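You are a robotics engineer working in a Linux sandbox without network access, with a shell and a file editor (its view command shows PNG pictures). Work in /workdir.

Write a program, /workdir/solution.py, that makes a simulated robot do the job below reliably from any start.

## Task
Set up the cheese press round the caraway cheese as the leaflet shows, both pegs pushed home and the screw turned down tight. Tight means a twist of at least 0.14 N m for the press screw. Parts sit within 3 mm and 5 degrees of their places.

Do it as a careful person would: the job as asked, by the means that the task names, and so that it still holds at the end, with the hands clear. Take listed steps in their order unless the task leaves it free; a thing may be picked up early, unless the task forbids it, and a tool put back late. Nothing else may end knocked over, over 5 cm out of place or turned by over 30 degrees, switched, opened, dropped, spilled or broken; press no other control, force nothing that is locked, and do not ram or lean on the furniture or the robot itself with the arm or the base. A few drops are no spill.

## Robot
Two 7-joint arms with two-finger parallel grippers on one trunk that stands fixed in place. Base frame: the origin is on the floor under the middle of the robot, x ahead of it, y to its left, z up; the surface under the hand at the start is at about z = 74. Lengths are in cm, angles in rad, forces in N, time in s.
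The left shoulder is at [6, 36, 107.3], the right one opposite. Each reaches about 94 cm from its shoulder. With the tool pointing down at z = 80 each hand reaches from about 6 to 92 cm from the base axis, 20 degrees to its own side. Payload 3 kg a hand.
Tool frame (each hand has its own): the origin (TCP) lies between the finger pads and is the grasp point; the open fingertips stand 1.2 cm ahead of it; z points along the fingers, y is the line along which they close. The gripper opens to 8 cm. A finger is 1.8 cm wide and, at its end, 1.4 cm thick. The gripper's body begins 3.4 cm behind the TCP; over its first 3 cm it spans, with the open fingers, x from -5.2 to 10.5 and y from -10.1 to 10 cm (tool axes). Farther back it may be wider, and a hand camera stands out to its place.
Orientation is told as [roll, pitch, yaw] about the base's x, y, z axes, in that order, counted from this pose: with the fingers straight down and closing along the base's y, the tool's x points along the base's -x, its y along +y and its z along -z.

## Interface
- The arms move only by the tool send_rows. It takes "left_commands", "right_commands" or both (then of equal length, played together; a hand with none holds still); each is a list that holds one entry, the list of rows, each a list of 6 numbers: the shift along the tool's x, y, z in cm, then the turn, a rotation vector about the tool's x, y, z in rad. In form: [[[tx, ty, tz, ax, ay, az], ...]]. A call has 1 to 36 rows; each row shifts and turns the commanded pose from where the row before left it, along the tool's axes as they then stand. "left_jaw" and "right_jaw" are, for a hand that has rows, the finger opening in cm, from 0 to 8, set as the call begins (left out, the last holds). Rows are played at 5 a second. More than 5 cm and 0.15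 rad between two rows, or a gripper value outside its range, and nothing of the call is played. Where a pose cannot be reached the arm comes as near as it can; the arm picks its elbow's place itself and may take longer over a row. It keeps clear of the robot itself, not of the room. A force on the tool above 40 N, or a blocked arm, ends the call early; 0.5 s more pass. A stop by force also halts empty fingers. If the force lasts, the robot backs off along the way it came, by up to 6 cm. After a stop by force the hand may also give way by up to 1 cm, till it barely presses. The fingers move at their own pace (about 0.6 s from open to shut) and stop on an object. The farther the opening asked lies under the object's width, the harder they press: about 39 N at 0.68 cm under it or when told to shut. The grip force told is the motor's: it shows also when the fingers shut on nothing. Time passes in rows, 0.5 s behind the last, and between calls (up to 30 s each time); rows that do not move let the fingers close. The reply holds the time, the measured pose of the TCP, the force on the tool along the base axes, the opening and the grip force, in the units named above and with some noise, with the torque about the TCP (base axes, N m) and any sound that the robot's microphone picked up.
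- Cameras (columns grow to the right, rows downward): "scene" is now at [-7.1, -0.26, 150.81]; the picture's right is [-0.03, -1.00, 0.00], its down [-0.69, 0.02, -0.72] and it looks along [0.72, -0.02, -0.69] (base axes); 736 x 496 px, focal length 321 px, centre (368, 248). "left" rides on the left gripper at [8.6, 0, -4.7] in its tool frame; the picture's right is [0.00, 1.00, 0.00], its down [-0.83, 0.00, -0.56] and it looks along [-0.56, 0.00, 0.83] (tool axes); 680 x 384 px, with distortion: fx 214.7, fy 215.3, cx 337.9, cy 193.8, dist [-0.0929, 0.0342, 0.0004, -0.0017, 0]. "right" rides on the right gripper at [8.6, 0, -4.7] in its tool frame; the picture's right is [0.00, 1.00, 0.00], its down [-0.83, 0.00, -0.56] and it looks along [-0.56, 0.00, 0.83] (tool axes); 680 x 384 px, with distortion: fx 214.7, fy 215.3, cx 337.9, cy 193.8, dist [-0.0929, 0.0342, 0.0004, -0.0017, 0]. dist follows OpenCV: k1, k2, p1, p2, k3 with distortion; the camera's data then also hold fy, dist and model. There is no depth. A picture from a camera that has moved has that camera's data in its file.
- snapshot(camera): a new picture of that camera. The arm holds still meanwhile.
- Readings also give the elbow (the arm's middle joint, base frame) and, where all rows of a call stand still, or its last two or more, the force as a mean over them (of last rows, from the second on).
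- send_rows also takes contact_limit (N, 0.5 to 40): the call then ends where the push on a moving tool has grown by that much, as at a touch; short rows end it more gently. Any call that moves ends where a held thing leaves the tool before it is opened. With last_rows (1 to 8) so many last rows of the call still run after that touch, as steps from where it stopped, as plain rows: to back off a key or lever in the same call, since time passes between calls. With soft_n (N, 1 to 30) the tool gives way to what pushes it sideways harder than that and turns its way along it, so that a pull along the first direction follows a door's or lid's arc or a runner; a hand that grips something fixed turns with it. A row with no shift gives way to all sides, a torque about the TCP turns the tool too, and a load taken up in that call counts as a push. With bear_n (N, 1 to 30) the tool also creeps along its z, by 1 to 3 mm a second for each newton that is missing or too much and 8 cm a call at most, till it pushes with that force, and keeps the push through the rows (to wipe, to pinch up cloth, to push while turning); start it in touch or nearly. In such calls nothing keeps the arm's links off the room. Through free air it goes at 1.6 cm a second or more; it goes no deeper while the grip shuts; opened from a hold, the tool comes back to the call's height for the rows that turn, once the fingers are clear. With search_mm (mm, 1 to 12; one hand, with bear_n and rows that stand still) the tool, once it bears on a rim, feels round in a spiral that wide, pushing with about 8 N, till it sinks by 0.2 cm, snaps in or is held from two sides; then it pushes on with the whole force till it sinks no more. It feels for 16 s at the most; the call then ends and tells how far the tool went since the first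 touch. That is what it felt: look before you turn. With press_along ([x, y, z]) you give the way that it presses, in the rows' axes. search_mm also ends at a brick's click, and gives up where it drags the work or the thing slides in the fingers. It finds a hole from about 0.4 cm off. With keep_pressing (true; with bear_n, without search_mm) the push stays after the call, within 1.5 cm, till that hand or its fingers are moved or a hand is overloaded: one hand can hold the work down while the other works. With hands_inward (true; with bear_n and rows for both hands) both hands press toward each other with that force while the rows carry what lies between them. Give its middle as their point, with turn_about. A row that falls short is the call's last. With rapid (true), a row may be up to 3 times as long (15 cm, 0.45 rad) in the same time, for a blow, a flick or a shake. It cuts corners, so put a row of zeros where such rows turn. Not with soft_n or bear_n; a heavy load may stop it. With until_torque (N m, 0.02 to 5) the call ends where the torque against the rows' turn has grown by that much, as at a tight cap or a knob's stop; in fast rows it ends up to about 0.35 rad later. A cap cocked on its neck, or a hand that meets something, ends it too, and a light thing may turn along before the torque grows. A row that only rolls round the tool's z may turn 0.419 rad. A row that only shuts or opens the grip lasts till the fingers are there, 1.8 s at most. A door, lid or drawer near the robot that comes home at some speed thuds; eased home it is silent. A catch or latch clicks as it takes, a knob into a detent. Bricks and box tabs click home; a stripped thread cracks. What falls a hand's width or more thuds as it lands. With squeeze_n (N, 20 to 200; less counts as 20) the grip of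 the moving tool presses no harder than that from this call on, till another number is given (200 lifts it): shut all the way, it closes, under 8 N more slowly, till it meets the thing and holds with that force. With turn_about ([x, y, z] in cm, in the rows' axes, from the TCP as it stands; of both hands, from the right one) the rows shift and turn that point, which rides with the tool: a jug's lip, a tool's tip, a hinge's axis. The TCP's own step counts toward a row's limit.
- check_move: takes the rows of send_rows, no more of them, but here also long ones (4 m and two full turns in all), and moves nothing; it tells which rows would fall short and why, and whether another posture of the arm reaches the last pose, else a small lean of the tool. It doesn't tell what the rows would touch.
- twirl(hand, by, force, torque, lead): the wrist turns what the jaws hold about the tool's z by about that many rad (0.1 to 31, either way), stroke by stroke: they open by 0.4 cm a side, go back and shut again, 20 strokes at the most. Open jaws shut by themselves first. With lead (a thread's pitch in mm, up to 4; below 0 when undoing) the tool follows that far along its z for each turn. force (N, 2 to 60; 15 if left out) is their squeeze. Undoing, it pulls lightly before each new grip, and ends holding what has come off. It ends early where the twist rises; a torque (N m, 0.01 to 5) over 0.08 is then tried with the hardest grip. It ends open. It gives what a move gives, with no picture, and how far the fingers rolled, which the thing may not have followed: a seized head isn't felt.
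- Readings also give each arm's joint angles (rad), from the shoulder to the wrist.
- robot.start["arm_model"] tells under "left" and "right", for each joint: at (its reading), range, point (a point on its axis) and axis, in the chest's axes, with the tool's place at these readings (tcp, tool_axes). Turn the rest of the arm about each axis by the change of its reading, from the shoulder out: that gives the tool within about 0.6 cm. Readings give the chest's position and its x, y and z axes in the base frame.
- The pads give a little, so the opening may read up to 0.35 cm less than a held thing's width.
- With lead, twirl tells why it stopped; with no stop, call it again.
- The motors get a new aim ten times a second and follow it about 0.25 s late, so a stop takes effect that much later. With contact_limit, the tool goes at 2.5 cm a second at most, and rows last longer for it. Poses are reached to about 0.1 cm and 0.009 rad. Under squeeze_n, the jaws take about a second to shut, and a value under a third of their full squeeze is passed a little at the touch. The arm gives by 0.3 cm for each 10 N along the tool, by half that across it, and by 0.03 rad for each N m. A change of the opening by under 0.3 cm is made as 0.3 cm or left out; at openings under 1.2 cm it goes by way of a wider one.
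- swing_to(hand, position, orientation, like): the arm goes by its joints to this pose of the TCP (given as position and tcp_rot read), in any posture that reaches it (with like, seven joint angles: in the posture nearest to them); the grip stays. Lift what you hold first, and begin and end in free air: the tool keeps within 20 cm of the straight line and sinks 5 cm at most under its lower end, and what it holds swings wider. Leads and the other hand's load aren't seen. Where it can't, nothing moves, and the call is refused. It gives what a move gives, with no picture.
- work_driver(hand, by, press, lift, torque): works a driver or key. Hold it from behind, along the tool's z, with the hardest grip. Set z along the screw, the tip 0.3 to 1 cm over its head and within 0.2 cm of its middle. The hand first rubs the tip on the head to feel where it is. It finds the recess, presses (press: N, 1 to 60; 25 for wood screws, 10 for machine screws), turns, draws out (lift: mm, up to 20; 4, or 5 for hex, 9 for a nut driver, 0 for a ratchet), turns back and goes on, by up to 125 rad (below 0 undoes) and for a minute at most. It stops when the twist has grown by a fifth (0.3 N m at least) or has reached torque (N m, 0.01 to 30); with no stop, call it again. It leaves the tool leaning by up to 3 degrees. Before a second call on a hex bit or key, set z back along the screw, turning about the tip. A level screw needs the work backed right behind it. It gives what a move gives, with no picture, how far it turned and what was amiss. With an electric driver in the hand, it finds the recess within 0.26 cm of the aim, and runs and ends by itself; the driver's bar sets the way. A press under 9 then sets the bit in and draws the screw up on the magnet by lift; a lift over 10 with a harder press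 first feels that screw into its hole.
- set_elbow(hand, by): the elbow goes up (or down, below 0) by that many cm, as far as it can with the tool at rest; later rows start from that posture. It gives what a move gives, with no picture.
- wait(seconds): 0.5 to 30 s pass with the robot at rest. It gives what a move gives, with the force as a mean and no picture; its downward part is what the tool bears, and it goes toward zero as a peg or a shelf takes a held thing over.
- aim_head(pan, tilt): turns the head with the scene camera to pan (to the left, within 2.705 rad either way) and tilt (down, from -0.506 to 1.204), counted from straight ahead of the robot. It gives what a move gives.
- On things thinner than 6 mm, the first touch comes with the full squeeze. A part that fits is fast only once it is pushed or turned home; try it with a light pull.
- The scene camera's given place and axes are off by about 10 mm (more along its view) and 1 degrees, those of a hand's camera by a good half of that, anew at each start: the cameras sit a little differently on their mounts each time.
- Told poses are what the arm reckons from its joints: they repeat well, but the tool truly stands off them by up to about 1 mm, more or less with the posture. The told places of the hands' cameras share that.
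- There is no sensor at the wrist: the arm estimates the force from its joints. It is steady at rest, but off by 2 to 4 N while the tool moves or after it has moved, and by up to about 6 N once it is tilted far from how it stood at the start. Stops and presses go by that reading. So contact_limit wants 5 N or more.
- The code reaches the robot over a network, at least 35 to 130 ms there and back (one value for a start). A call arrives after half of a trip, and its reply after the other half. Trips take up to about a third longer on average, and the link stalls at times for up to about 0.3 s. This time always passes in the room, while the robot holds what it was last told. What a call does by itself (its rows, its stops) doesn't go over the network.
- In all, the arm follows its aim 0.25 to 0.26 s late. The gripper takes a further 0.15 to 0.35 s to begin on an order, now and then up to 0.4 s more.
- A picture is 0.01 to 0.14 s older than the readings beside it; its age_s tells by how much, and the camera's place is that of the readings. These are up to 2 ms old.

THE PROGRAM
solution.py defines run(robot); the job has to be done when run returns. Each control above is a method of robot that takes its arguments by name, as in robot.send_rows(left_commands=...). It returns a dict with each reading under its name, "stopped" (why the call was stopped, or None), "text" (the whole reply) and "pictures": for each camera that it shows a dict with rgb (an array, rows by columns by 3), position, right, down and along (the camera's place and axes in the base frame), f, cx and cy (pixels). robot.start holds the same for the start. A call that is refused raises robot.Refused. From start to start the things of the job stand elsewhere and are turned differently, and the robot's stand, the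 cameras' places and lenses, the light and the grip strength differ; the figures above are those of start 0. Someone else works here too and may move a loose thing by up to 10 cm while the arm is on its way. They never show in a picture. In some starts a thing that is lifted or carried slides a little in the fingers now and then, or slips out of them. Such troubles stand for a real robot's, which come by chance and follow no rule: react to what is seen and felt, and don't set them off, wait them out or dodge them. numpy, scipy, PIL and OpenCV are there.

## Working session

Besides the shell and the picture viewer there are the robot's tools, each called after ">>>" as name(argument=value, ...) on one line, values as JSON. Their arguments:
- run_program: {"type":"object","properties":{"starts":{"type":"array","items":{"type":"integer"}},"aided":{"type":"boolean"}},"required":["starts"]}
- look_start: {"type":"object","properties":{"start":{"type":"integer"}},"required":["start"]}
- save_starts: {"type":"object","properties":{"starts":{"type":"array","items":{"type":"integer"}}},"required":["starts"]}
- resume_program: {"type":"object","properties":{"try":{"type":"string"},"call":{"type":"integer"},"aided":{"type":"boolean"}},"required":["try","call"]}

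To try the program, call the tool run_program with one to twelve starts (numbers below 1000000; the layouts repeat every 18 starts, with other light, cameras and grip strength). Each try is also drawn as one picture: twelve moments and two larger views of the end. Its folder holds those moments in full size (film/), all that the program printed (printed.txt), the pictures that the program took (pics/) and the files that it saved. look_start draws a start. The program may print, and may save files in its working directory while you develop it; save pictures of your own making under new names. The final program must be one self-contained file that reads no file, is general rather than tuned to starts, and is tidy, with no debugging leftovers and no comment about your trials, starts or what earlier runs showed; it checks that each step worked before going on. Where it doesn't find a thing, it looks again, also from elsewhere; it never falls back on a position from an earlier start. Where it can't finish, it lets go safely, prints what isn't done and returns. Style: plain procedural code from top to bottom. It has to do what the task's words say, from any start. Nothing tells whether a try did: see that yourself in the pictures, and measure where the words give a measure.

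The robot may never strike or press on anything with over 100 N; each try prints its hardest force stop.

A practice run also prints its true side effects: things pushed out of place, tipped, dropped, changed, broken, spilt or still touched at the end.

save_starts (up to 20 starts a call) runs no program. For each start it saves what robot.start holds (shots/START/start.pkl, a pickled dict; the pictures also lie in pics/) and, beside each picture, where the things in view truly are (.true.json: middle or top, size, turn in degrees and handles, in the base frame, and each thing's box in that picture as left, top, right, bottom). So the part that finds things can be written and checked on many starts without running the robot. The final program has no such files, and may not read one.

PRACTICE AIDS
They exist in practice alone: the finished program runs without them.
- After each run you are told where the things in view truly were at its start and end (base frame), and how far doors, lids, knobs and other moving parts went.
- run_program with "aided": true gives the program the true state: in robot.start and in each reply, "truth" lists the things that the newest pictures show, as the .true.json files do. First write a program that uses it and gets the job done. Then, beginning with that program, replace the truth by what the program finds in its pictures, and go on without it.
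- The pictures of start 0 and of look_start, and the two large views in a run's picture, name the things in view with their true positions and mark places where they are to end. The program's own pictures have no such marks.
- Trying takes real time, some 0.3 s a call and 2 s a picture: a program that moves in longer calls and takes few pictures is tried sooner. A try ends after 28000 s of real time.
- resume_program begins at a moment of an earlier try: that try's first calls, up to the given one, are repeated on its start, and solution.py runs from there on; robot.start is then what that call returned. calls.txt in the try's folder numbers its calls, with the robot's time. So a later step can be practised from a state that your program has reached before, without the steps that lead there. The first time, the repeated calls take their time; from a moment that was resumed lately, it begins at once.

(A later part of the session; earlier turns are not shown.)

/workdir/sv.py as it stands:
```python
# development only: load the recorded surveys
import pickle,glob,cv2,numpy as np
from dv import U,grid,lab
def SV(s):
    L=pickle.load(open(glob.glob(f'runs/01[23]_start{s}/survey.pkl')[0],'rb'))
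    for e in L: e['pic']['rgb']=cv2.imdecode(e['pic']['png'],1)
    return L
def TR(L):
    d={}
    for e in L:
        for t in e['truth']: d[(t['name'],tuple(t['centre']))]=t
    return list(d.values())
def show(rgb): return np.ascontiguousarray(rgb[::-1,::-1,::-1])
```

```bash
cd /workdir && cat src/50_look.py src/60_handle.py src/70_job.py
```

```text
# ---------------------------------------------------------------- getting about and looking

TABLE_TOP = 74.0
SURE = 0.5
ROUND = [(-1.1, 0.5), (0, 0.25), (1.1, 0.5), (0, 0.9)]


def travel(hand, goal, jaw=None, hold=None):
    """Go up, across and down to the goal, as low as clears everything. The other hand is parked first."""
    other = HANDS[hand == "left"]
    if goal is not PARKED[hand] and norm(tool(other) - PARKED[other]) > 1:
        travel(other, PARKED[other])
    start, width, standing = tool(hand), max(opening(hand), jaw or 0), bodies(hold and hold.thing)

    def clear(T):
        return gap(hand_at(T, width) + ([(hold.thing.kind.shape, T @ hold.pose)] if hold else []), standing) >= 1.5

    for height in np.arange(min(start[2, 3], goal[2, 3]), TABLE_TOP + 45, 1.5):
        up, over = (T if T[2, 3] >= height else within_reach(hand, shift(z=height - T[2, 3]) @ T) for T in (start, goal))
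        if all(clear(T) for T in [up, over, *path(hand, up, over, 2.0)]):
            break
    if up is not start:
        go(hand, up, step=2.0)
    go(hand, over, jaw=jaw)
    if over is not goal:
        go(hand, goal, step=0.5, contact_limit=10)


def snapshot(hand):
    return make_view(hand, call("snapshot", camera=hand)["pictures"][hand])


def look(hand, target, ways, nearest=25):
    """Pictures of a point. Each way is an angle round it, counted from the arm's side, and a lean from straight above."""
    views = []
    for round_by, lean in ways:
        aim = frame(target) @ turn(Z, heading(target - SHOULDER[hand]) + round_by) @ turn(Y, -lean) @ DOWN
        for back in range(nearest, 45, 2):
            T = within_reach(hand, aim @ turn(Z, np.pi / 2) @ shift(z=-back) @ inv(MOUNT))
            if reach_margin(hand, T) > 0 and gap(hand_at(T, 8), bodies(), 3) >= 3:
                travel(hand, T, jaw=8)
                views.append(snapshot(hand))
                break
    return views


def nearer_hand(point):
    return min(HANDS, key=lambda hand: norm(point - SHOULDER[hand]))


def find_base(views):
    """The base, standing on the work board with its low step toward the robot. Also fits the cameras' mounts."""
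    kind, board_top = KINDS["base"], TABLE_TOP + 1.2
    field = colour_field(views, (35, -45, board_top - 0.7), (95, 45, board_top + 6.3))
    found = []
    for guess in guesses(kind, field, [(TABLE, shift(65, 0, board_top + 0.8))], 7):
        middle, yaw = place(guess, kind.middle), np.arctan(np.tan(heading(guess[:3, 0])))
        for x, y in ((0, 0), (2, 0), (-2, 0), (0, 2), (0, -2)):
            arms.mount = {hand: MOUNT for hand in HANDS}
            T = shift(middle[0] + x, middle[1] + y, board_top) @ turn(Z, yaw) @ shift(*-kind.middle[:2])
            T = fit_pose(BASE, T, views, [(BOARD, T)], (2, 2, 0.5, 0.0005, 0.0005, 0.2),
                         [(14, 3), (8, 3), (3, 3), (0, 2), (0, 2)], mount_spread=0.6)
            found.append(Record(pose=T, mount=arms.mount, support=support(kind, T, views, [(BOARD, T)])))
            if found[-1].support < 0.2 or found[-1].support > 0.75:
                break
    best = best_of(found)
    if best.support < 0.3:
        return False
    arms.mount, world.bench, world.base.pose = best.mount, best.pose, best.pose
    return True


def balance_colours(views):
    for hand in HANDS:
        wood = place(world.base.pose, KINDS["base"].core)
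        seen = [sample(view.image, project(view, place(inv(camera(view)), wood))[None])[0][in_sight(view, wood, [])]
                for view in views if view.hand == hand]
        arms.balance[hand] = BASE_COLOUR / np.median(np.vstack(seen), axis=0)
    for view in views:
        view.colours = None


def survey():
    """Find the base from afar, look all over the work board with both hands, and find the parts in those pictures."""
    views, sides = [], {"left": 1, "right": -1}
    for hand in HANDS:
        go(hand, shift(z=3) @ tool(hand), PARKED[hand], jaw=8)
    for x, y in ((45, 12), (55, 22), (35, 4)):
        for hand in HANDS:
            go(hand, shift(x, y * sides[hand], TABLE_TOP + 30) @ DOWN)
            views.append(snapshot(hand))
            go(hand, PARKED[hand])
        if find_base(views):
            break
    else:
        raise Mishap("the base of the press is not to be seen")
    for hand in HANDS:
        views += look(hand, place(world.bench, (-2, 0, 3)), ROUND[::-1])
        views += look(hand, place(world.bench, (1, 24 * sides[hand], 3)), ROUND[:3], 27)
    if not find_base([view for view in views if norm(camera(view)[1, 3] - world.bench[1, 3]) < 20]):
        raise Mishap("the base of the press is not where it seemed to be")
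    balance_colours(views)
    low = world.bench[:3, 3] + (-35, -52, -1.2)
    field, strip = colour_field(views, low, low + (57, 104, 16)), colour_field(views, low, low + (65, 104, 1.2))
    for thing in world.things[1:]:
        result = search(thing.kind, strip if thing.name == "leaflet" else field, views, bodies())
        thing.pose, thing.sure = result.pose, result.support > SURE


def find(thing):
    """Look for a part anew: round the place where it was last, and then all over the table."""
    places = [place(world.bench, (x, y, 2)) for x in (-20, 4) for y in (-30, 0, 30)]
    if thing.pose is not None:
        last = place(thing.pose, thing.kind.middle)
        places = [last, *sorted(places, key=lambda point: norm(point - last))]
    others = bodies(thing)
    for point in places:
        views = look(nearer_hand(point), point, ROUND)
        field = colour_field(views, (*point[:2] - 20, world.bench[2, 3] - 1.2), (*point[:2] + 20, world.bench[2, 3] + 19))
        found = [search(thing.kind, field, views, others)]
        if thing.pose is not None:
            found.append(polished(thing.kind, thing.pose, views, others))
        best = best_of(found)
        if best.support > 0.3 and norm(place(best.pose, thing.kind.middle) - point) > 5:
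            point = place(best.pose, thing.kind.middle)
            best = polished(thing.kind, best.pose, look(nearer_hand(point), point, ROUND), others)
        if best.support > 0.9 * SURE:
            thing.pose, thing.sure = best.pose, True
            return
    raise Mishap(f"the {thing.name} is not to be seen")


def inspect(hand):
    """Look at the press from three sides and measure anew each part in it."""
    top = max(place(thing.pose, thing.kind.middle)[2] for thing in world.fitted)
    target = np.r_[world.base.pose[:2, 3], top] - X
    ahead = heading(world.base.pose[:3, 0]) - heading(target - SHOULDER[hand])
    views = look(hand, target, [(ahead + a, lean) for a, lean in ((-0.8, 0.7), (0, 1.0), (0.8, 0.7))], 19)
    for thing in world.fitted:
        others = bodies(thing)
        T = fit_pose(thing.kind.shape, thing.pose, views, others, 0.15 * thing.kind.spread, [(3, 3), (0, 3), (0, 2)])
        value, seen = support(thing.kind, T, views, others)
        if seen > 60:
            thing.pose, thing.sure = T, value > 0.7 * SURE


# ---------------------------------------------------------------- handling a part

TOUCH = 6.0
HELD_SPREAD = (0.5, 0.05, 0.5, 0.015, 0.2, 0.015)
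SLIDES = ([shift(x=a) for a in (-1, -0.4, 0.4, 1)] + [shift(z=a) for a in (-0.4, 0.4, 0.9)]
          + [turn(Y, a) for a in (-0.3, -0.12, 0.12, 0.3)])


def widest_opening(thing, T, width):
    """The opening about a part that leaves the fingers most room."""
    rooms = [min(room_for(thing, T, width + play, 0 * Z), 0.3) for play in PLAYS]
    return width + next(play for play, room in zip(PLAYS, rooms) if room > max(rooms) - 0.03)


def confirm(thing, hand):
    """Measure the part from where the hand is, and make sure that it is still in its place."""
    views, others = [snapshot(hand)], bodies(thing)
    T = fit_pose(thing.kind.shape, thing.pose, views, others, 0.15 * thing.kind.spread, [(6, 3), (2, 3), (0, 2)])
    if support(thing.kind, T, views, others) < 0.6 * SURE or apart(thing.kind, T, thing.pose) > 0.8:
        raise Mishap(f"the {thing.name} is not where it was")
    thing.pose = T


def pick(thing, carry):
    """Take the part as planned. The result tells how it is held."""
    hand, width = carry.hand, carry.grip.width
    travel(hand, thing.pose @ carry.take @ shift(z=-STAND_OFF), widest_opening(thing, thing.pose @ carry.take, width))
    confirm(thing, hand)
    T = thing.pose @ carry.take
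    move(hand, T @ shift(z=-3.5), T, step=0.5, contact_limit=TOUCH)
    if norm(tool(hand)[:3, 3] - T[:3, 3]) > 0.35:
        raise Mishap(f"the fingers met something on their way to the {thing.name}")
    set_jaws(hand, 0, squeeze_n=20 if thing.kind.colour == WHITE else 200)
    if abs(opening(hand) - width + 0.1) > 0.5:
        raise Mishap(f"the fingers did not close on the {thing.name}")
    return Record(hand=hand, thing=thing, pose=inv(carry.grip.pose), width=opening(hand))


def still_held(hold):
    return opening(hold.hand) > hold.width - 0.7


def measure_hold(hold):
    """See how the part lies in the fingers. The result is the picture."""
    view, kind, others = snapshot(hold.hand), hold.thing.kind, bodies(hold.thing)
    if not still_held(hold):
        raise Mishap(f"the {hold.thing.name} slipped out")

    def fitted(start):
        T = fit_pose(kind.shape, view.tool @ start, [view], others, HELD_SPREAD, [(6, 4), (2, 3), (0, 2)], centre=inv(start))
        return Record(pose=inv(view.tool) @ T, support=evidence(kind, T, [view], others).edges)

    best = fitted(hold.pose)
    while (other := best_of([fitted(slide @ best.pose) for slide in SLIDES])).support > best.support + 0.04:
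        best = other
    if best.support < 0.8 * SURE:
        raise Mishap(f"the {hold.thing.name} can't be made out in the fingers")
    hold.pose = best.pose
    return view


def drift(view, hold):
    """The small step from where the press is thought to be to where this picture shows it."""
    others = [(BOARD, world.bench), (hold.thing.kind.shape, view.tool @ hold.pose)]
    press = joined([body(thing) for thing in world.fitted if thing is not hold.thing])
    return fit_pose(press, SAME, [view], others, (0.08, 0.08, 0.08, 0.003, 0.003, 0.003), [(2, 3), (0, 2), (0, 2)])


def line_up(hold, goal, way_out):
    """Bring the part exactly before its goal. The result is the tool's pose with the part at the goal."""
    for _ in range(4):
        view = measure_hold(hold)
        T = drift(view, hold) @ goal @ inv(hold.pose)
        ends = hold.thing.kind.shape.corners
        error = norm(place(frame(way_out) @ T @ hold.pose, ends) - place(view.tool @ hold.pose, ends), axis=1).max()
        if error < 0.3:
            break
        go(hold.hand, frame(way_out) @ T, step=0.5, contact_limit=10)
    return T


def push(hand, T, axis, force=TOUCH):
    """Go along the axis to the pose and a little beyond, till the part bears. The result is how far it stays short."""
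    short = (tool(hand) - T)[:3, 3] @ axis
    move(hand, frame((short - 0.2) * axis) @ T, frame(-0.25 * axis) @ T, step=0.25, contact_limit=force)
    return (tool(hand) - T)[:3, 3] @ axis


def insert(hold, goal, way_out):
    """Lower the held part into its seat, aiming anew and feeling for the hole where it catches."""
    hand, axis = hold.hand, unit(way_out)
    travel(hand, frame(way_out) @ goal @ inv(hold.pose), hold=hold)
    for attempt in range(4):
        T = line_up(hold, goal, way_out)
        short = push(hand, T, axis)
        if short > 0.25 and attempt and still_held(hold):
            send(hand, [[0.0] * 6] * 3, bear_n=10, search_mm=3, press_along=(-axis @ T[:3, :3]).tolist())
            T = frame((T - tool(hand))[:3, 3] @ axis * axis) @ tool(hand)
            short = push(hand, T, axis, 10)
        if not still_held(hold):
            raise Mishap(f"the {hold.thing.name} slipped out")
        if short <= 0.25:
            return
        go(hand, frame(way_out - short * axis) @ tool(hand), step=0.5)
    raise Mishap(f"the {hold.thing.name} does not go in")


def release(hold):
    hand, thing = hold.hand, hold.thing
    thing.pose = tool(hand) @ hold.pose
    set_jaws(hand, widest_opening(thing, tool(hand), hold.width + 0.1))
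    go(hand, tool(hand) @ shift(z=-STAND_OFF), step=0.5, contact_limit=10)


# ---------------------------------------------------------------- the job

PITCH, THREAD_START, THREAD_END = 0.2, 12.2, 11.0
POINTING_BACK = turn(Y, -np.pi / 2)
HOLE, BORE = (0, 0, 11.38), (0, 0, 1.77)


def make_steps():
    """The leaflet's steps: the part, its seat in the base's frame, how deep it goes in, and the points that guide it."""
    def step(name, seat, depth, *guides):
        return Record(name=name, seat=seat, depth=depth, guides=guides, thing=None)

    left, right = (step("post", shift(0, y, 2.7), 2.5) for y in (8, -8))
    bar = step("crossbar", shift(z=11.8), 3.7, (left, HOLE), (right, HOLE))
    return [step("cup", shift(-6.73, 0, 1.56), 0.5), step("drain board", shift(z=5.2), 0.8), left, right,
            step("cheese", shift(z=6.4), 0.2), step("pressing board", shift(z=9.8), 5.7, (left, HOLE), (right, HOLE)), bar,
            step("peg", shift(2.6, 8, 14.08) @ POINTING_BACK, 4.4, (left, HOLE)),
            step("peg", shift(2.6, -8, 14.08) @ POINTING_BACK, 4.4, (right, HOLE)),
            step("screw", shift(z=THREAD_START) @ turn(Z, np.pi / 2), 1.4, (bar, BORE))]


def seat_of(step):
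    """Where the step's part belongs, given how the parts that guide it stand."""
    base = world.base.pose
    if not step.guides:
        return base @ step.seat
    errors = np.array([place(inv(base) @ guide.thing.pose, point) - place(guide.seat, point) for guide, point in step.guides])
    return base @ shift(*errors.mean(0)[:2]) @ turn(Z, (errors[-1, 0] - errors[0, 0]) / 16) @ step.seat


def misfit(step):
    """How the part lies off its seat: across the way in, along it, and in angle."""
    kind, T = step.thing.kind, inv(seat_of(step)) @ step.thing.pose
    offset = place(T, kind.shape.middle) - min((place(S, kind.shape.middle) for S in kind.turns),
                                               key=lambda p: norm(p - place(T, kind.shape.middle)))
    spin = 0 if kind.turns is ALL_ROUND else min(angle_between((T @ S)[:3, 0], X) for S in kind.turns)
    return norm(offset[:2]), offset[2], max(spin, angle_between(T[:3, 2], Z))


def seated(step):
    across, along, angle = misfit(step)
    if step.name == "screw":
        return across < 0.3 and along < 0.3 and angle_between(step.thing.pose[:3, 2], Z) < 0.15
    return across < 0.22 and abs(along) < 0.22 and angle < 0.07


def set_down(hold):
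    """Lay a held part on the table."""
    thing, grip = hold.thing, Record(pose=inv(hold.pose), width=hold.width, outline=PALM.corners)
    stops = rest_stops(thing, [grip])
    h = HANDS.index(hold.hand)
    options = sorted(((stop.cost[h, 0, v], stop.tools[0, v]) for stop in stops for v in range(stop.cost.shape[2])),
                     key=lambda option: option[0])
    for cost, T in options:
        if np.isfinite(cost) and room_for(thing, T, hold.width + PLAYS[-1], 2 * Z) > 0.05:
            travel(hold.hand, shift(z=2) @ T, hold=hold)
            break
    move(hold.hand, shift(z=-30) @ tool(hold.hand), step=0.3, contact_limit=TOUCH)
    release(hold)


def recover(thing):
    """After a mishap: put down what is held, and draw back."""
    hold, world.hold = world.hold, None
    if hold and still_held(hold):
        set_down(hold)
    elif hold:
        thing.pose = tool(hold.hand) @ hold.pose
    for hand in HANDS:
        if gap(hand_at(tool(hand), opening(hand)), bodies()) < 1.5:
            set_jaws(hand, max(opening(hand) + 0.6, 2))
            move(hand, tool(hand) @ shift(z=-4), step=0.5, contact_limit=10)
    thing.sure = False


def carry_once(step):
    """Take the step's part to its seat, or to a rest on the way there."""
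    thing, seat = step.thing, seat_of(step)
    way_out = (step.depth + 0.7) * seat[:3, 2]
    across, along, angle = misfit(step)
    begun = across < 0.3 and angle < 0.15 and 0.15 < along < step.depth - 0.3
    carry = plan_carry(thing, 0 * Z if begun else LIFT, seat, way_out)
    if carry is None:
        raise Mishap(f"there is no way to grip the {thing.name}")
    thing.failed.append(carry.grip.pose)
    world.hold = hold = pick(thing, carry)
    if begun:
        push(hold.hand, frame(-along * seat[:3, 2]) @ tool(hold.hand), seat[:3, 2], 10)
    else:
        go(hold.hand, frame(LIFT) @ tool(hold.hand), step=0.7)
        measure_hold(hold)
        insert(hold, carry.goal, carry.way_out)
    world.hold = None
    release(hold)
    thing.failed.pop()
    world.fitted = [other for other in world.fitted if other is not thing] + [thing] * carry.final
    if carry.final:
        inspect(hold.hand)
    else:
        thing.sure = False


def complete(step):
    """Do one step of the leaflet, unless it is done."""
    if step.thing is None:
        spare = [thing for thing in world.things if thing.name == step.name and not thing.used]
        step.thing = max(spare, key=lambda thing: -np.inf if thing.pose is None else thing.pose[1, 3])
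        step.thing.used = True
    thing = step.thing
    for _ in range(9):
        try:
            if not thing.sure:
                find(thing)
            if seated(step):
                world.fitted = [other for other in world.fitted if other is not thing] + [thing]
                return
            carry_once(step)
        except Mishap as mishap:
            print(f"{step.name}: {mishap}")
            recover(thing)
    raise Mishap(f"the {step.name} could not be fitted")


def run(robot):
    arms.robot, arms.reading = robot, robot.start
    arms.balance = {hand: 1.0 for hand in HANDS}
    arms.mount = {hand: MOUNT for hand in HANDS}
    world.things = [Record(name=name, kind=KINDS[name], pose=None, sure=False, used=False, failed=[])
                    for name in ("base", "leaflet", "pressing board", "crossbar", "drain board", "cheese",
                                 "post", "post", "cup", "screw", "peg", "peg")]
    world.base, world.fitted, world.hold = world.things[0], world.things[:1], None
    steps = make_steps()
    survey()
    for step in steps:
        complete(step)
    for hand in HANDS:
        travel(hand, PARKED[hand])
```

```bash
cd /workdir && cat dev_hooks.py rp.py lib.py dv.py; ls runs; ls runs/* | head -50
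```

```text
# ======== development only ========
import pickle, time as _time, traceback as _tb
_LOG = open('log.txt', 'w'); _REC = []; _N = [0]; _TRUTH = {}
def dbg(*a): print(_N[0], f"{arms.reading['time_s']:.0f}s", *a, file=_LOG, flush=True)
def _r(v, n=2): return np.round(np.asarray(v, float), n).tolist()
_call = call
def call(control, **a):
    r = _call(control, **a); _N[0] += 1
    e = {k: v for k, v in r.items() if k not in ('pictures', 'arm_model')}
    if control == 'snapshot':
        p = dict(r['pictures'][a['camera']]); p['png'] = cv2.imencode('.png', p.pop('rgb'))[1]; e['pic'] = p
        e['state'] = _state()
    _REC.append(dict(n=_N[0], control=control, args=a, reply=e))
    if r.get('stopped'): dbg('   stopped:', r['stopped'][:90])
    if 'sound' in r.get('text', '').lower() or 'thud' in r.get('text', ''): dbg('   text:', [l for l in r['text'].split('\n') if 'ound' in l or 'thud' in l])
    if control == 'snapshot':
        for t in r.get('truth') or []:
            if 'tilt' in t:
                old = _TRUTH.setdefault(t['name'], [])
                now = (*t['centre'], t['yaw'], t['tilt'])
                if not any(norm(np.subtract(now[:3], o[:3])) < 0.15 and abs(now[3] - o[3]) < 2 and abs(now[4] - o[4]) < 2 for o in old):
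                    if len(old) >= (2 if 'peg' in t['name'] or 'post' in t['name'] else 1) and world.base.pose is not None:
                        dbg('   truth', t['name'], _r(np.subtract(now[:3], world.bench[:3, 3])), now[3:])
                    old.append(now)
    return r
def _state():
    h = world.hold
    return dict(mount=dict(arms.mount), balance=dict(arms.balance), bench=world.bench, reading={k: v for k, v in arms.reading.items() if k not in ('pictures', 'arm_model')},
                things=[(t.name, t.pose, t.sure, t.used) for t in world.things], fitted=[i for i, t in enumerate(world.things) if any(t is f for f in world.fitted)],
                hold=h and dict(hand=h.hand, i=[t is h.thing for t in world.things].index(True), pose=h.pose, width=h.width))
def _wrap(name, after=None, before=None):
    f = globals()[name]
    def g(*a, **k):
        b = before(*a, **k) if before else None
        r = f(*a, **k)
        if after: after(r, b, *a, **k)
        return r
    globals()[name] = g
_S = [None]
_wrap('evidence', lambda r, b, *a: _S.__setitem__(0, (r.edges, r.colour)))
_wrap('survey', lambda r, b: dbg('survey', _r(world.bench[:3, 3]), [(t.name[:5], t.sure) for t in world.things[1:] if not t.sure]))
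_wrap('find', lambda r, b, t: dbg('found', t.name, _r(place(inv(world.bench) @ t.pose, t.kind.middle)), _r(t.pose[:3, 2])))
_wrap('plan_carry', lambda r, b, t, *a: dbg('PLAN', t.name, r and [(c.hand, _r(c.cost, 1), _r(c.grip.width), round(float(np.degrees(np.arccos(-(c.goal @ c.grip.pose)[2, 2]))))) for c in r.route]))
_wrap('confirm', lambda r, b, t, h: dbg(' confirm', _r(_S[0]), _r(untwist(inv(b @ frame(t.kind.middle)) @ t.pose @ frame(t.kind.middle)))), lambda t, h: t.pose)
_wrap('pick', lambda r, b, t, c: dbg(' picked', r.width, c.grip.width, _r(untwist(inv(t.pose @ c.take) @ tool(r.hand)))))
def _held(r, b, h):
    dbg(' held', _r(evidence(h.thing.kind, r.tool @ h.pose, [r], bodies(h.thing)).edges), _r(untwist(h.pose @ inv(b))))
_wrap('measure_hold', _held, lambda h: h.pose)
_wrap('drift', lambda r, b, v, h: dbg(' drift', _r(place(r, (v.tool @ h.pose)[:3, 3]) - (v.tool @ h.pose)[:3, 3]), _r(untwist(r)[3:], 3)))
_wrap('push', lambda r, b, h, T, *a: dbg(' push short', round(r, 2), _r((tool(h) - T)[:3, 3]), _r(arms.reading[h + '_force'], 0)))
_STEPS = []
_wrap('make_steps', lambda r, b: _STEPS.extend(r))
_wrap('inspect', lambda r, b, h: dbg(' inspect', *[f"{s.name[:3]}{'' if s.thing.sure else '?'}{_r(misfit(s))}".replace(' ', '').replace('0.', '.') for s in _STEPS if s.thing and any(s.thing is f for f in world.fitted)]))
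_wrap('recover', None, lambda t: dbg('RECOVER', _tb.format_exc().strip().split('\n')[-1]))
_run = run
def run(robot):
    t0 = _time.time()
    try: _run(robot)
    except BaseException: dbg(_tb.format_exc()); raise
    finally:
        dbg('end', round(_time.time() - t0), 's real'); pickle.dump(_REC, open('rec.pkl', 'wb'))
# development only: load a run's record and restore the program's state at a snapshot
exec(open('lib.py').read())
def REC(run):
    d=sorted(glob.glob(f'runs/{run}*/rec.pkl'))[0]; return {e['n']:e for e in pickle.load(open(d,'rb'))}
def restore(e):
    st=e['reply']['state']; arms.mount=dict(st['mount']); arms.balance=dict(st['balance']); world.bench=st['bench']; arms.reading=st['reading']
    world.things=[Record(name=n,kind=KINDS[n],pose=T,sure=s,used=u,failed=[]) for n,T,s,u in st['things']]
    world.base=world.things[0]; world.fitted=[world.things[i] for i in st['fitted']]
    h=st['hold']; world.hold=h and Record(hand=h['hand'],thing=world.things[h['i']],pose=h['pose'],width=h['width'])
def VIEW(e):
    arms.reading=e['reply']['state']['reading']; p=dict(e['reply']['pic']); p['rgb']=cv2.imdecode(p['png'],1); return make_view(e['args']['camera'],p)
def snaps(R,a=0,b=1e9): return [n for n,e in R.items() if e['control']=='snapshot' and a<=n<=b]
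def r2(v,n=2): return np.round(np.asarray(v,float),n).tolist()
def assign(steps):
    for st in steps:
        c=[t for t in world.fitted if t.name==st.name and norm(place(inv(world.base.pose)@t.pose,t.kind.shape.middle)-place(st.seat,t.kind.shape.middle))<5]
        st.thing=c[0] if c else None
    return [st for st in steps if st.thing]
# development only: load the program's sources
import glob,time,sys
for _f in sorted(glob.glob('src/[0-9]*.py')): exec(compile(open(_f).read(),_f,'exec'))
from sv import *
def views_of(L):
    V=[]
    for e in L:
        arms.reading=e['reading']; V.append(make_view(e['hand'],e['pic']))
    return V
def true_base(L):
    b=[t for t in TR(L) if 'base' in t['name']][0]['centre']; return shift(b[0]+3.1,b[1],75.2)
def overlay(v,bodies,s=2,others=(),crop=None):
    im=U(np.ascontiguousarray(np.clip(v.image,0,255).astype(np.uint8)[:,:,::-1]),s); P=[]
    for i,(sh,T) in enumerate(bodies):
        m=match_edges(v,sh,T,[*bodies[:i],*bodies[i+1:],*others],0,1)
        if m:
            px=m.found-m.offset[:,None]*m.normals; P.append(px)
            for q in px: cv2.circle(im,tuple(np.round(((q+.5)*s-.5)*8).astype(int)),4,(255,255,0),-1,cv2.LINE_AA,3)
    if crop:
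        c=project(v,place(inv(camera(v))@bodies[0][1],[bodies[0][0].middle]))[0]*s
        im=cv2.getRectSubPix(im,(crop,crop),(float(c[0]),float(c[1])))
    return np.ascontiguousarray(im[::-1,::-1])
import cv2,pickle,numpy as np,glob
from scipy.spatial.transform import Rotation as Rot
def LD(run,n): return pickle.load(open(glob.glob(f'runs/{run:03d}_*')[0]+f'/{n}.pkl','rb'))
def PIC(r): return list(r['pictures'].values())[0]
def IM(r,flip=True):
    im=PIC(r)['rgb'][:,:,::-1]
    return np.ascontiguousarray(im[::-1,::-1] if flip else im)
def U(im,s): return cv2.resize(im,None,fx=s,fy=s,interpolation=cv2.INTER_CUBIC)
def grid(a,n,name='v/a.png'):
    h=max(i.shape[0] for i in a); w=max(i.shape[1] for i in a)
    a=[cv2.copyMakeBorder(i,0,h-i.shape[0],0,w-i.shape[1],cv2.BORDER_CONSTANT) for i in a]
    while len(a)%n: a.append(np.zeros_like(a[0]))
    cv2.imwrite(name,np.vstack([np.hstack(a[i:i+n]) for i in range(0,len(a),n)]))
def lab(im,t):
    im=im.copy(); cv2.putText(im,str(t),(3,14),0,0.5,(0,0,0),3); cv2.putText(im,str(t),(3,14),0,0.5,(0,255,255),1); return im
002_start1
003_start12
004_start12
005_start12
006_start12
007_start12
008_start12
009_start12
010_start12
011_start12
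012_start0
012_start1
012_start2
012_start3
012_start4
012_start5
012_start6
012_start7
012_start8
013_start10
013_start11
013_start12
013_start13
013_start14
013_start15
013_start16
013_start17
013_start9
014_start12
015_start12
runs/002_start1:
pics

runs/003_start12:
calls.txt
film
film.png
pics
printed.txt
solution.py

runs/004_start12:
calls.txt
film
film.png
leaf0.pkl
leaf1.pkl
leaf2.pkl
leaf3.pkl
leaf4.pkl
leaf5.pkl
leaf6.pkl
pics
printed.txt
solution.py
top0.pkl
top1.pkl
top2.pkl
topl0.pkl
topl1.pkl

runs/005_start12:
calls.txt
film
film.png
g0.pkl
g1.pkl
g2.pkl
g2r.pkl
g3.pkl
g4.pkl
l0.pkl
l1.pkl
l10.pkl
l2.pkl
l3.pkl
l4.pkl
l5.pkl
l6.pkl
l7.pkl
```

View /workdir/start0/pics/000_scene.png

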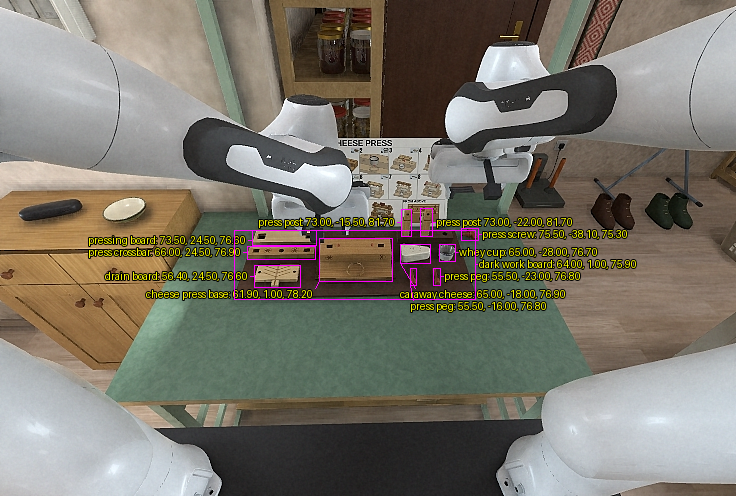

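```bash
cd /workdir && cat runs/015_start12/log.txt | cut -c1-260; ls v | head -50; ls runs/004_start12/pics | head -30
```

```text
37 57s survey [65.01, 0.95, 75.23] []
37 57s PLAN cup [('right', np.float64(0.5), 5.0, 0)]
39 89s  confirm [0.93, 280.22] [0.05, -0.0, 0.04, -0.0, -0.01, -0.0]
41 94s  picked 4.9 5.0 [-0.06, 0.0, 0.09, -0.0, 0.0, -0.0]
43 96s    truth whey cup [-0.01, -28.95, 5.47] (-90.0, 0)
43 96s  held [0.89, 350.39] [-0.0, 0.03, 0.01, -0.0, 0.02, -0.01]
47 103s    truth whey cup [-6.81, -0.05, 4.27] (-103.0, 1)
47 103s  held [0.87, 347.26] [0.0, -0.0, -0.0, 0.0, -0.0, -0.01]
47 103s  drift [-0.01, 0.06, -0.03] [0.002, -0.003, 0.001]
48 106s    stopped: stopped in row 7 (right hand): the force on the tool changed by as much as was asked; the 
48 106s  push short 0.01 [0.04, 0.05, 0.01] [1.0, 0.0, 1.0]
52 112s    truth whey cup [-6.81, 0.05, 3.07] (-103.0, 0)
56 117s  inspect cup[.06,.1,.01]
56 117s PLAN drain board [('left', np.float64(0.8), 5.78, 0)]
59 125s  confirm [0.85, 770.92] [-0.01, -0.04, -0.04, 0.01, -0.01, 0.0]
61 130s  picked 5.75 5.78 [-0.05, 0.03, -0.02, -0.0, -0.0, -0.01]
63 132s    truth drain board [-8.61, 23.55, 5.37] (-90.0, 0)
63 132s  held [0.37, 543.27] [-0.01, 0.0, 0.02, 0.01, 0.01, 0.0]
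67 137s    truth drain board [-1.01, 0.05, 7.17] (-90.0, 0)
67 137s  held [0.39, 545.89] [-0.0, -0.0, -0.03, 0.0, -0.01, 0.0]
67 137s  drift [-0.03, -0.09, 0.06] [-0.003, -0.001, 0.0]
68 140s  push short 0.03 [0.05, 0.03, 0.03] [2.0, 0.0, 3.0]
72 147s    truth drain board [-1.01, 0.05, 5.77] (-90.0, 0)
76 152s  inspect cup[.09,.15,.01] dra[.03,.04,.0]
76 152s PLAN post [('right', np.float64(0.7), 1.74, 10)]
79 161s  confirm [0.75, 448.88] [0.01, 0.03, 0.07, 0.0, 0.0, -0.01]
81 166s  picked 1.8 1.74 [0.03, -0.02, -0.05, -0.0, -0.0, 0.0]
83 167s    truth press post [7.89, -16.45, 10.47] (-91.0, 0)
83 167s  held [0.8, 492.77] [-0.0, 0.03, 0.11, 0.0, 0.01, 0.0]
87 173s    truth press post [-0.01, 7.95, 12.27] (-90.0, 0)
87 173s  held [0.7, 492.5] [0.01, 0.01, -0.01, 0.0, -0.0, 0.01]
87 173s  drift [-0.02, 0.02, -0.11] [-0.003, -0.005, 0.0]
88 178s    stopped: stopped in row 15 (right hand): the force on the tool changed by as much as was asked; the
88 178s  push short 0.12 [0.09, -0.01, 0.12] [0.0, 1.0, -0.0]
92 184s    truth press post [0.09, 8.05, 9.07] (-90.0, 0)
96 188s  inspect cup[.09,.14,.01] dra[.05,.03,.01] pos[.09,.0,.02]
96 188s PLAN post [('right', np.float64(0.7), 1.74, 10)]
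98 192s  confirm [0.68, 446.64] [-0.07, 0.01, 0.12, -0.01, -0.0, -0.01]
100 196s  picked 1.8 1.74 [0.05, 0.03, -0.02, -0.0, -0.0, 0.0]
102 198s    truth press post [7.99, -22.95, 10.57] (-93.0, 0)
102 198s  held [0.75, 480.11] [-0.09, 0.02, 0.09, 0.0, 0.0, 0.01]
106 203s    truth press post [-0.01, -7.95, 12.17] (-89.0, 0)
106 203s  held [0.72, 479.88] [-0.02, 0.01, 0.02, 0.0, 0.0, 0.0]
106 203s  drift [-0.01, -0.04, 0.04] [-0.001, -0.003, 0.0]
107 207s  push short 0.01 [-0.02, 0.07, 0.01] [0.0, 1.0, 4.0]
111 214s    truth press post [-0.01, -7.95, 9.07] (-90.0, 0)
115 218s  inspect cup[.1,.16,.01] dra[.05,.05,.01] pos[.12,-.0,.03] pos[.04,.04,.01]
115 218s PLAN cheese [('right', np.float64(1.1), 4.3999999999999995, 10)]
118 224s  confirm [0.96, 353.01] [0.0, 0.04, -0.04, -0.01, 0.0, -0.0]
120 230s  picked 4.22 4.3999999999999995 [0.0, -0.0, 0.05, 0.0, -0.0, -0.0]
122 231s    truth caraway cheese [-0.11, -18.95, 5.67] (-90.0, 0)
122 231s  held [0.95, 328.06] [-0.02, 0.03, 0.19, -0.0, -0.06, -0.01]
126 241s    truth caraway cheese [-0.11, 0.05, 9.07] (-91.0, 3)
126 241s  held [0.88, 330.79] [-0.02, -0.0, 0.01, -0.0, -0.0, -0.0]
126 241s  drift [-0.01, 0.01, 0.01] [0.0, -0.004, -0.002]
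127 243s  push short -0.05 [0.03, -0.04, -0.05] [0.0, 0.0, 0.0]
131 251s    truth caraway cheese [-0.01, 0.05, 8.07] (-90.0, 0)
135 256s  inspect cup[.1,.17,.0] dra[.04,.11,.01] pos[.05,.08,.01] pos[.04,.06,.01] che[.01,.09,.02]
135 256s PLAN pressing board [('left', np.float64(0.7), 5.78, 0)]
138 264s    truth half-litre mushroom jar [47.59, 7.15, 22.47] (1.0, 0)
138 264s  confirm [0.79, 907.83] [0.0, -0.09, 0.02, -0.0, -0.0, 0.0]
140 270s  picked 5.75 5.78 [0.09, -0.06, 0.03, -0.01, -0.0, 0.0]
142 272s    truth pressing board [8.39, 23.45, 5.47] (-90.0, 0)
142 272s  held [0.58, 562.29] [-0.09, -0.02, -0.02, 0.01, 0.0, 0.0]
146 278s    truth pressing board [-0.01, -0.05, 16.57] (-90.0, 0)
146 278s  held [0.48, 562.62] [-0.0, -0.01, -0.01, -0.0, -0.0, 0.0]
146 278s  drift [0.0, 0.0, 0.0] [0.0, 0.0, 0.0]
147 285s    stopped: stopped in row 27 (left hand): the force on the tool changed by as much as was asked; the 
147 285s  push short 0.15 [0.11, -0.02, 0.15] [1.0, 1.0, 1.0]
151 291s    truth pressing board [0.09, 0.05, 10.37] (-90.0, 0)
155 295s  inspect cup[.13,.19,.02] dra[.27,.38,.07] pos[.08,.05,.01] pos[.08,.03,.01] che[.03,.05,.02] pre[.12,.02,.01]
155 295s PLAN crossbar [('left', np.float64(0.5), 3.58, 0)]
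158 305s  confirm [0.89, 845.54] [0.03, 0.0, -0.05, -0.0, -0.01, -0.0]
160 311s  picked 3.6 3.58 [0.1, -0.03, -0.01, 0.0, 0.0, -0.0]
162 313s    truth press crossbar [0.99, 23.55, 5.67] (-90.0, 0)
162 313s  held [0.37, 501.6] [-0.04, -0.01, -0.04, -0.01, -0.01, -0.0]
166 319s    truth press crossbar [-0.01, 0.05, 17.07] (-90.0, 1)
166 319s  held [0.37, 506.84] [-0.06, -0.0, 0.02, 0.0, 0.0, 0.0]
166 319s  drift [0.04, -0.02, -0.01] [-0.0, -0.0, 0.0]
167 324s    stopped: stopped in row 19 (left hand): the force on the tool changed by as much as was asked; the 
167 324s  push short 0.07 [0.02, 0.0, 0.07] [-0.0, 2.0, 1.0]
171 330s    truth press crossbar [0.09, 0.15, 12.67] (-90.0, 0)
175 335s  inspect cup[.13,.22,.02] dra[.28,.54,.08] pos[.1,.07,.02] pos[.03,.04,.02] che[.05,.11,.02] pre[.16,-.14,.07] cro[.09,.02,.01]
175 335s PLAN peg [('left', np.float64(0.9), 1.39, 0)]
176 340s RECOVER <run_path>.Mishap: the left hand fell short
185 355s found peg [-9.46, -16.88, 1.59] [-1.0, 0.01, -0.0]
185 355s PLAN peg [('left', np.float64(1.0), 1.39, 0)]
189 369s  confirm [0.9, 288.88] [0.04, -0.0, 0.1, -0.02, 0.0, -0.0]
191 374s  picked 1.26 1.39 [-0.01, -0.03, 0.06, -0.0, 0.0, -0.01]
193 376s    truth press peg [-9.51, -16.95, 5.57] (-92.0, 90)
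193 376s  held [0.9, 342.44] [0.09, -0.0, -0.04, 0.0, 0.05, 0.02]
197 382s    truth press peg [-5.51, 8.05, 13.87] (-90.0, 88)
197 382s  held [0.86, 342.08] [-0.02, -0.01, 0.01, 0.0, -0.0, 0.0]
197 382s  drift [-0.07, 0.0, -0.04] [-0.001, -0.0, 0.003]
198 388s  push short -0.23 [0.23, 0.06, 0.04] [-0.0, 2.0, 1.0]
202 396s    truth press peg [-0.31, 8.15, 13.97] (-89.0, 90)
206 401s  inspect cup[.1,.19,.0] dra[.21,.49,.09] pos[.11,.08,.01] pos[.04,.1,.01] che[.03,.09,.02] pre[.2,-.21,.07] cro[.14,-.0,.01] peg[.07,-.11,.01]
206 401s PLAN peg [('right', np.float64(1.0), 1.39, 0)]
209 413s  confirm [0.92, 278.9] [-0.07, 0.05, -0.03, -0.02, -0.01, -0.0]
211 418s  picked 1.26 1.39 [0.03, 0.0, 0.03, -0.0, -0.0, 0.0]
213 420s    truth press peg [-9.51, -23.95, 5.57] (-91.0, 90)
213 420s  held [0.82, 335.03] [0.07, 0.04, -0.0, -0.0, 0.05, -0.0]
217 425s    truth press peg [-5.61, -7.85, 13.77] (-90.0, 88)
217 425s  held [0.78, 334.42] [-0.03, 0.01, 0.02, -0.0, -0.01, -0.0]
217 425s  drift [-0.06, -0.0, 0.03] [-0.001, -0.009, 0.003]
218 431s  push short -0.16 [0.16, -0.05, 0.03] [-0.0, 1.0, 0.0]
222 442s    truth press peg [-0.51, -7.85, 13.97] (-90.0, 90)
226 446s  inspect cup[.11,.17,.0] dra[.2,.47,.16] pos[.19,.01,.02] pos[.1,.02,.01] che[.08,.12,.03] pre[.16,-.14,.07] cro[.06,.05,.01] peg[.14,-.14,.01] peg[.11,-.01,.01]
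226 446s PLAN screw [('right', np.float64(0.7), 1.4, 0)]
228 451s  confirm [0.78, 241.08] [0.05, 0.02, 0.11, 0.03, 0.0, -0.0]
230 456s  picked 1.33 1.4 [-0.06, -0.01, 0.06, 0.0, 0.0, -0.0]
232 458s    truth press screw [7.89, -29.95, 6.57] (0.0, 0)
232 458s  held [0.79, 196.6] [0.08, 0.03, -0.01, -0.0, -0.0, 0.0]
236 465s    truth press screw [-0.01, 0.15, 16.77] (90.0, 1)
236 465s  held [0.45, 207.39] [0.01, -0.0, -0.0, -0.01, -0.0, -0.0]
236 465s  drift [0.0, -0.03, 0.06] [0.001, -0.001, 0.001]
237 468s  push short -0.11 [0.02, 0.03, -0.11] [-0.0, 1.0, 1.0]
241 477s    truth press peg [-0.51, 8.05, 13.97] (-95.0, 90)
241 477s    truth press peg [-0.41, -7.85, 13.97] (-94.0, 90)
241 477s    truth press screw [0.09, 0.15, 14.77] (90.0, 0)
245 481s  inspect cup[.11,.19,.0] dra[.14,.47,.24] pos[.21,.02,.03] pos[.07,.02,.01] che[.08,.17,.03] pre[.15,-.12,.07] cro[.12,.05,.0] peg[.12,-.01,.08] peg[.13,-.05,.06] scr[.06,-.09,.01]
247 486s end 695 s real
a.png
b.png
cal.pkl
col.pkl
l0.png
l1.png
l2.png
l3.png
l4.png
l5.png
l6.png
l7.png
ov.pkl
res.pkl
res0.pkl
res1.pkl
res10.pkl
res11.pkl
res12.pkl
res13.pkl
res14.pkl
res15.pkl
res16.pkl
res17.pkl
res2.pkl
res3.pkl
res4.pkl
res5.pkl
res6.pkl
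res7.pkl
res8.pkl
res9.pkl
000_left.json
000_left.png
000_right.json
000_right.png
000_scene.json
000_scene.png
005_right.json
005_right.png
007_right.json
007_right.png
010_right.json
010_right.png
012_right.json
012_right.png
014_right.json
014_right.png
017_right.json
017_right.png
019_right.json
019_right.png
022_right.json
022_right.png
025_right.json
025_right.png
027_right.json
027_right.png
031_left.json
031_left.png
033_left.json
033_left.png
```

View /workdir/runs/015_start12/film.png

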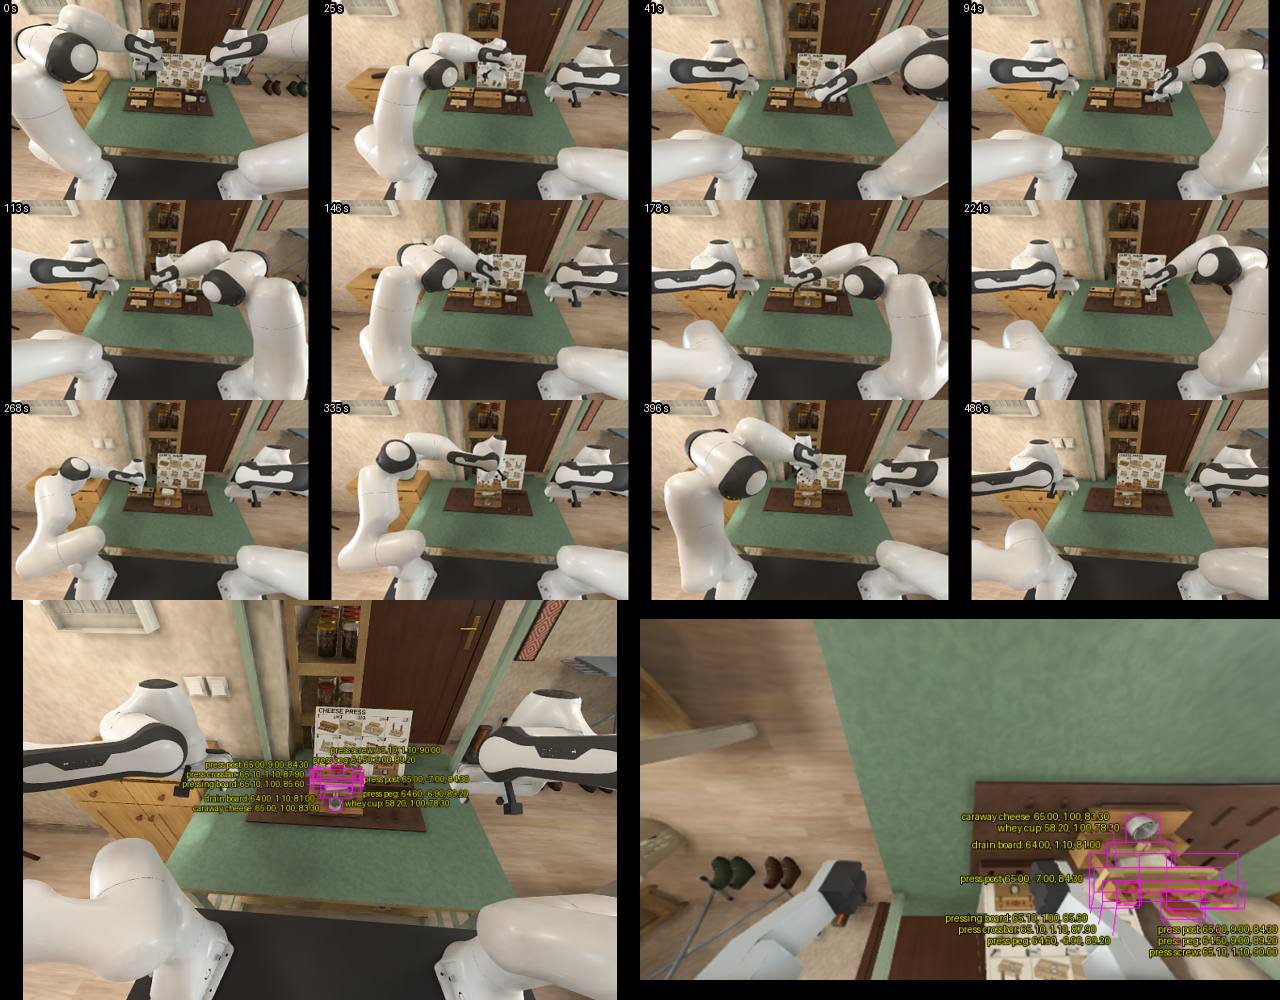

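```bash
cd /workdir && python -c "
import cv2
for i in range(8):
    im=cv2.imread(f'v/l{i}.png'); print(i, im.shape)
print(cv2.imread('v/b.png').shape)
"; cat runs/015_start12/printed.txt; sed -n 225,250p runs/015_start12/calls.txt | cut -c1-200; cat src/proto_motion.py | head -5; ls runs/011_start12; sed -n 1,200p runs/011_start12/solution.py | tail -60
```

```text
0 (845, 1496, 3)
1 (845, 1496, 3)
2 (845, 1496, 3)
3 (845, 1496, 3)
4 (845, 1496, 3)
5 (845, 1496, 3)
6 (845, 1496, 3)
7 (845, 1496, 3)
(768, 2040, 3)
peg: the left hand fell short
225 446.4 s send_rows
226 446.5 s snapshot
227 450.6 s send_rows
228 450.7 s snapshot
229 454.3 s send_rows
230 455.6 s send_rows
231 457.5 s send_rows
232 457.6 s snapshot
233 459.9 s send_rows
234 463.1 s send_rows
235 465.1 s send_rows
236 465.2 s snapshot
237 468.0 s send_rows
238 469.4 s send_rows
239 472.4 s send_rows
240 476.8 s send_rows
241 476.9 s snapshot
242 478.9 s send_rows
243 479.1 s snapshot
244 481.1 s send_rows
245 481.2 s snapshot
246 482.8 s send_rows
247 486.4 s send_rows
import pickle
state={}
DOWN=frame(R=np.diag([-1.,1,-1]))
def call(name,**k):
    r=getattr(state['robot'],name)(**k)
ab0.pkl
ab1.pkl
ab2.pkl
ab3.pkl
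calls.txt
film
film.png
p50.pkl
p51.pkl
p52.pkl
p53.pkl
pics
printed.txt
solution.py
        corners.append(points)
        edges += [(first + i, first + (i + 1) % len(points), normal, normal, True) for i in range(len(points))]
    corners = np.vstack(corners)
    samples = []
    for a, b, n1, n2, sharp in edges:
        count = max(1, int(np.linalg.norm(corners[b] - corners[a]) / spacing))
        samples += [(a, b, (i + 0.5) / count, n1, n2, sharp) for i in range(count)]
    a, b, t, n1, n2, sharp = map(np.array, zip(*samples))
    bodies = [*solids, *fillers]
    return dict(points=corners[a] + t[:, None] * (corners[b] - corners[a]), along=unit(corners[b] - corners[a]),
                n1=n1, n2=n2, sharp=sharp, bodies=bodies, planes=[planes_of(p) for p in bodies],
                dev=(a, b, t))
import pickle
state={}
DOWN=frame(R=np.diag([-1.,1,-1]))
def call(name,**k):
    r=getattr(state['robot'],name)(**k)
    if 'left_position' in r: state['reading']=r
    if r.get('stopped'): print('   STOP:',r['stopped'][:150].split(';')[0])
    return r
def tool(hand):
    r=state['reading']; return frame(r[hand+'_position'],Rotation.from_euler('xyz',r[hand+'_tcp_rot']).as_matrix())@DOWN
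def P(x,y,z,pitch=0,yaw=0,roll=0): return shift(x,y,z)@turn(Z,yaw)@turn(Y,-pitch)@turn(X,roll)@DOWN
def rows_between(A,B,step,spin):
    d=untwist(inv(A)@B); n=max(1,int(np.ceil(max(np.linalg.norm(d[:3])/step,np.linalg.norm(d[3:])/spin))))
    return [[float(v) for v in np.r_[Rotation.from_rotvec(-d[3:]*i/n).apply(d[:3]/n),d[3:]/n]] for i in range(n)]
def send(hand,rows,jaw=None,**k):
    k[hand+'_commands']=[rows]
    if jaw is not None: k[hand+'_jaw']=float(jaw)
    return call('send_rows',**k)
def move(hand,goal,step=3.5,spin=0.12,jaw=None,**k):
    rows=rows_between(tool(hand),goal,step,spin)
    for i in range(0,len(rows),36):
        r=send(hand,rows[i:i+36],jaw,**k)
        if r['stopped']: break
    return r
def err(hand,goal):
    T=tool(hand); return np.r_[T[:3,3]-goal[:3,3],Rotation.from_matrix(T[:3,:3]@goal[:3,:3].T).as_rotvec()].round(3).tolist()
def show(h,tag=''):
    r=state['reading']; print(tag,r['time_s'],r[h+'_position'],r[h+'_tcp_rot'],'F',r[h+'_force'],'T',r[h+'_wrist_torque'],'w',r[h+'_width'],r[h+'_finger_force'])
def extra(r):
    print('   |',[l for l in r['text'].split('\n') if not l.startswith(('left_','right_','time_s','chest','head','stop','left joints','right joints'))])
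def grip(hand,w,**k): return send(hand,[[0.]*6],w,**k)
def snap(c,name):
    r=call('snapshot',camera=c); r['reading']=state['reading']; pickle.dump(r,open(name+'.pkl','wb')); return r
def truth(r,*names):
    for t in r.get('truth',[]):
        if any(n in t['name'] for n in names): print('   truth',t['name'],t['centre'],t['yaw'],t['tilt'],t['foot_top_z'])
def fine(hand,goal,n=2):
    for i in range(n): move(hand,goal)
def run(robot):
    state['robot']=robot; state['reading']=robot.start
    h='right'
    move(h,P(65,1,98),jaw=8); move(h,P(70,-22,98,0.3)); move('left',P(55,35,100))
    for i,(x,y,z,p) in enumerate([(81.5,-22,85,.4),(81.2,-21.3,84.5,.45),(81.6,-22.6,85.3,.35),(81.3,-22,84,.3)]):
        move(h,P(x,y,z,p)); snap(h,f'ab{i}')
    move(h,P(76,-22,98,0.3)); move(h,P(55,-30,100))
    h='left'; move(h,P(76,12,100,0.4))
    for i,(x,y,z,p) in enumerate([(86,6.6,93.5,.3),(85.6,6,93,.3),(85.8,7,93.2,.33),(85.5,6.3,92.8,.28)]):
        move(h,P(x,y,z,p)); snap(h,f'p5{i}'); show(h)
```

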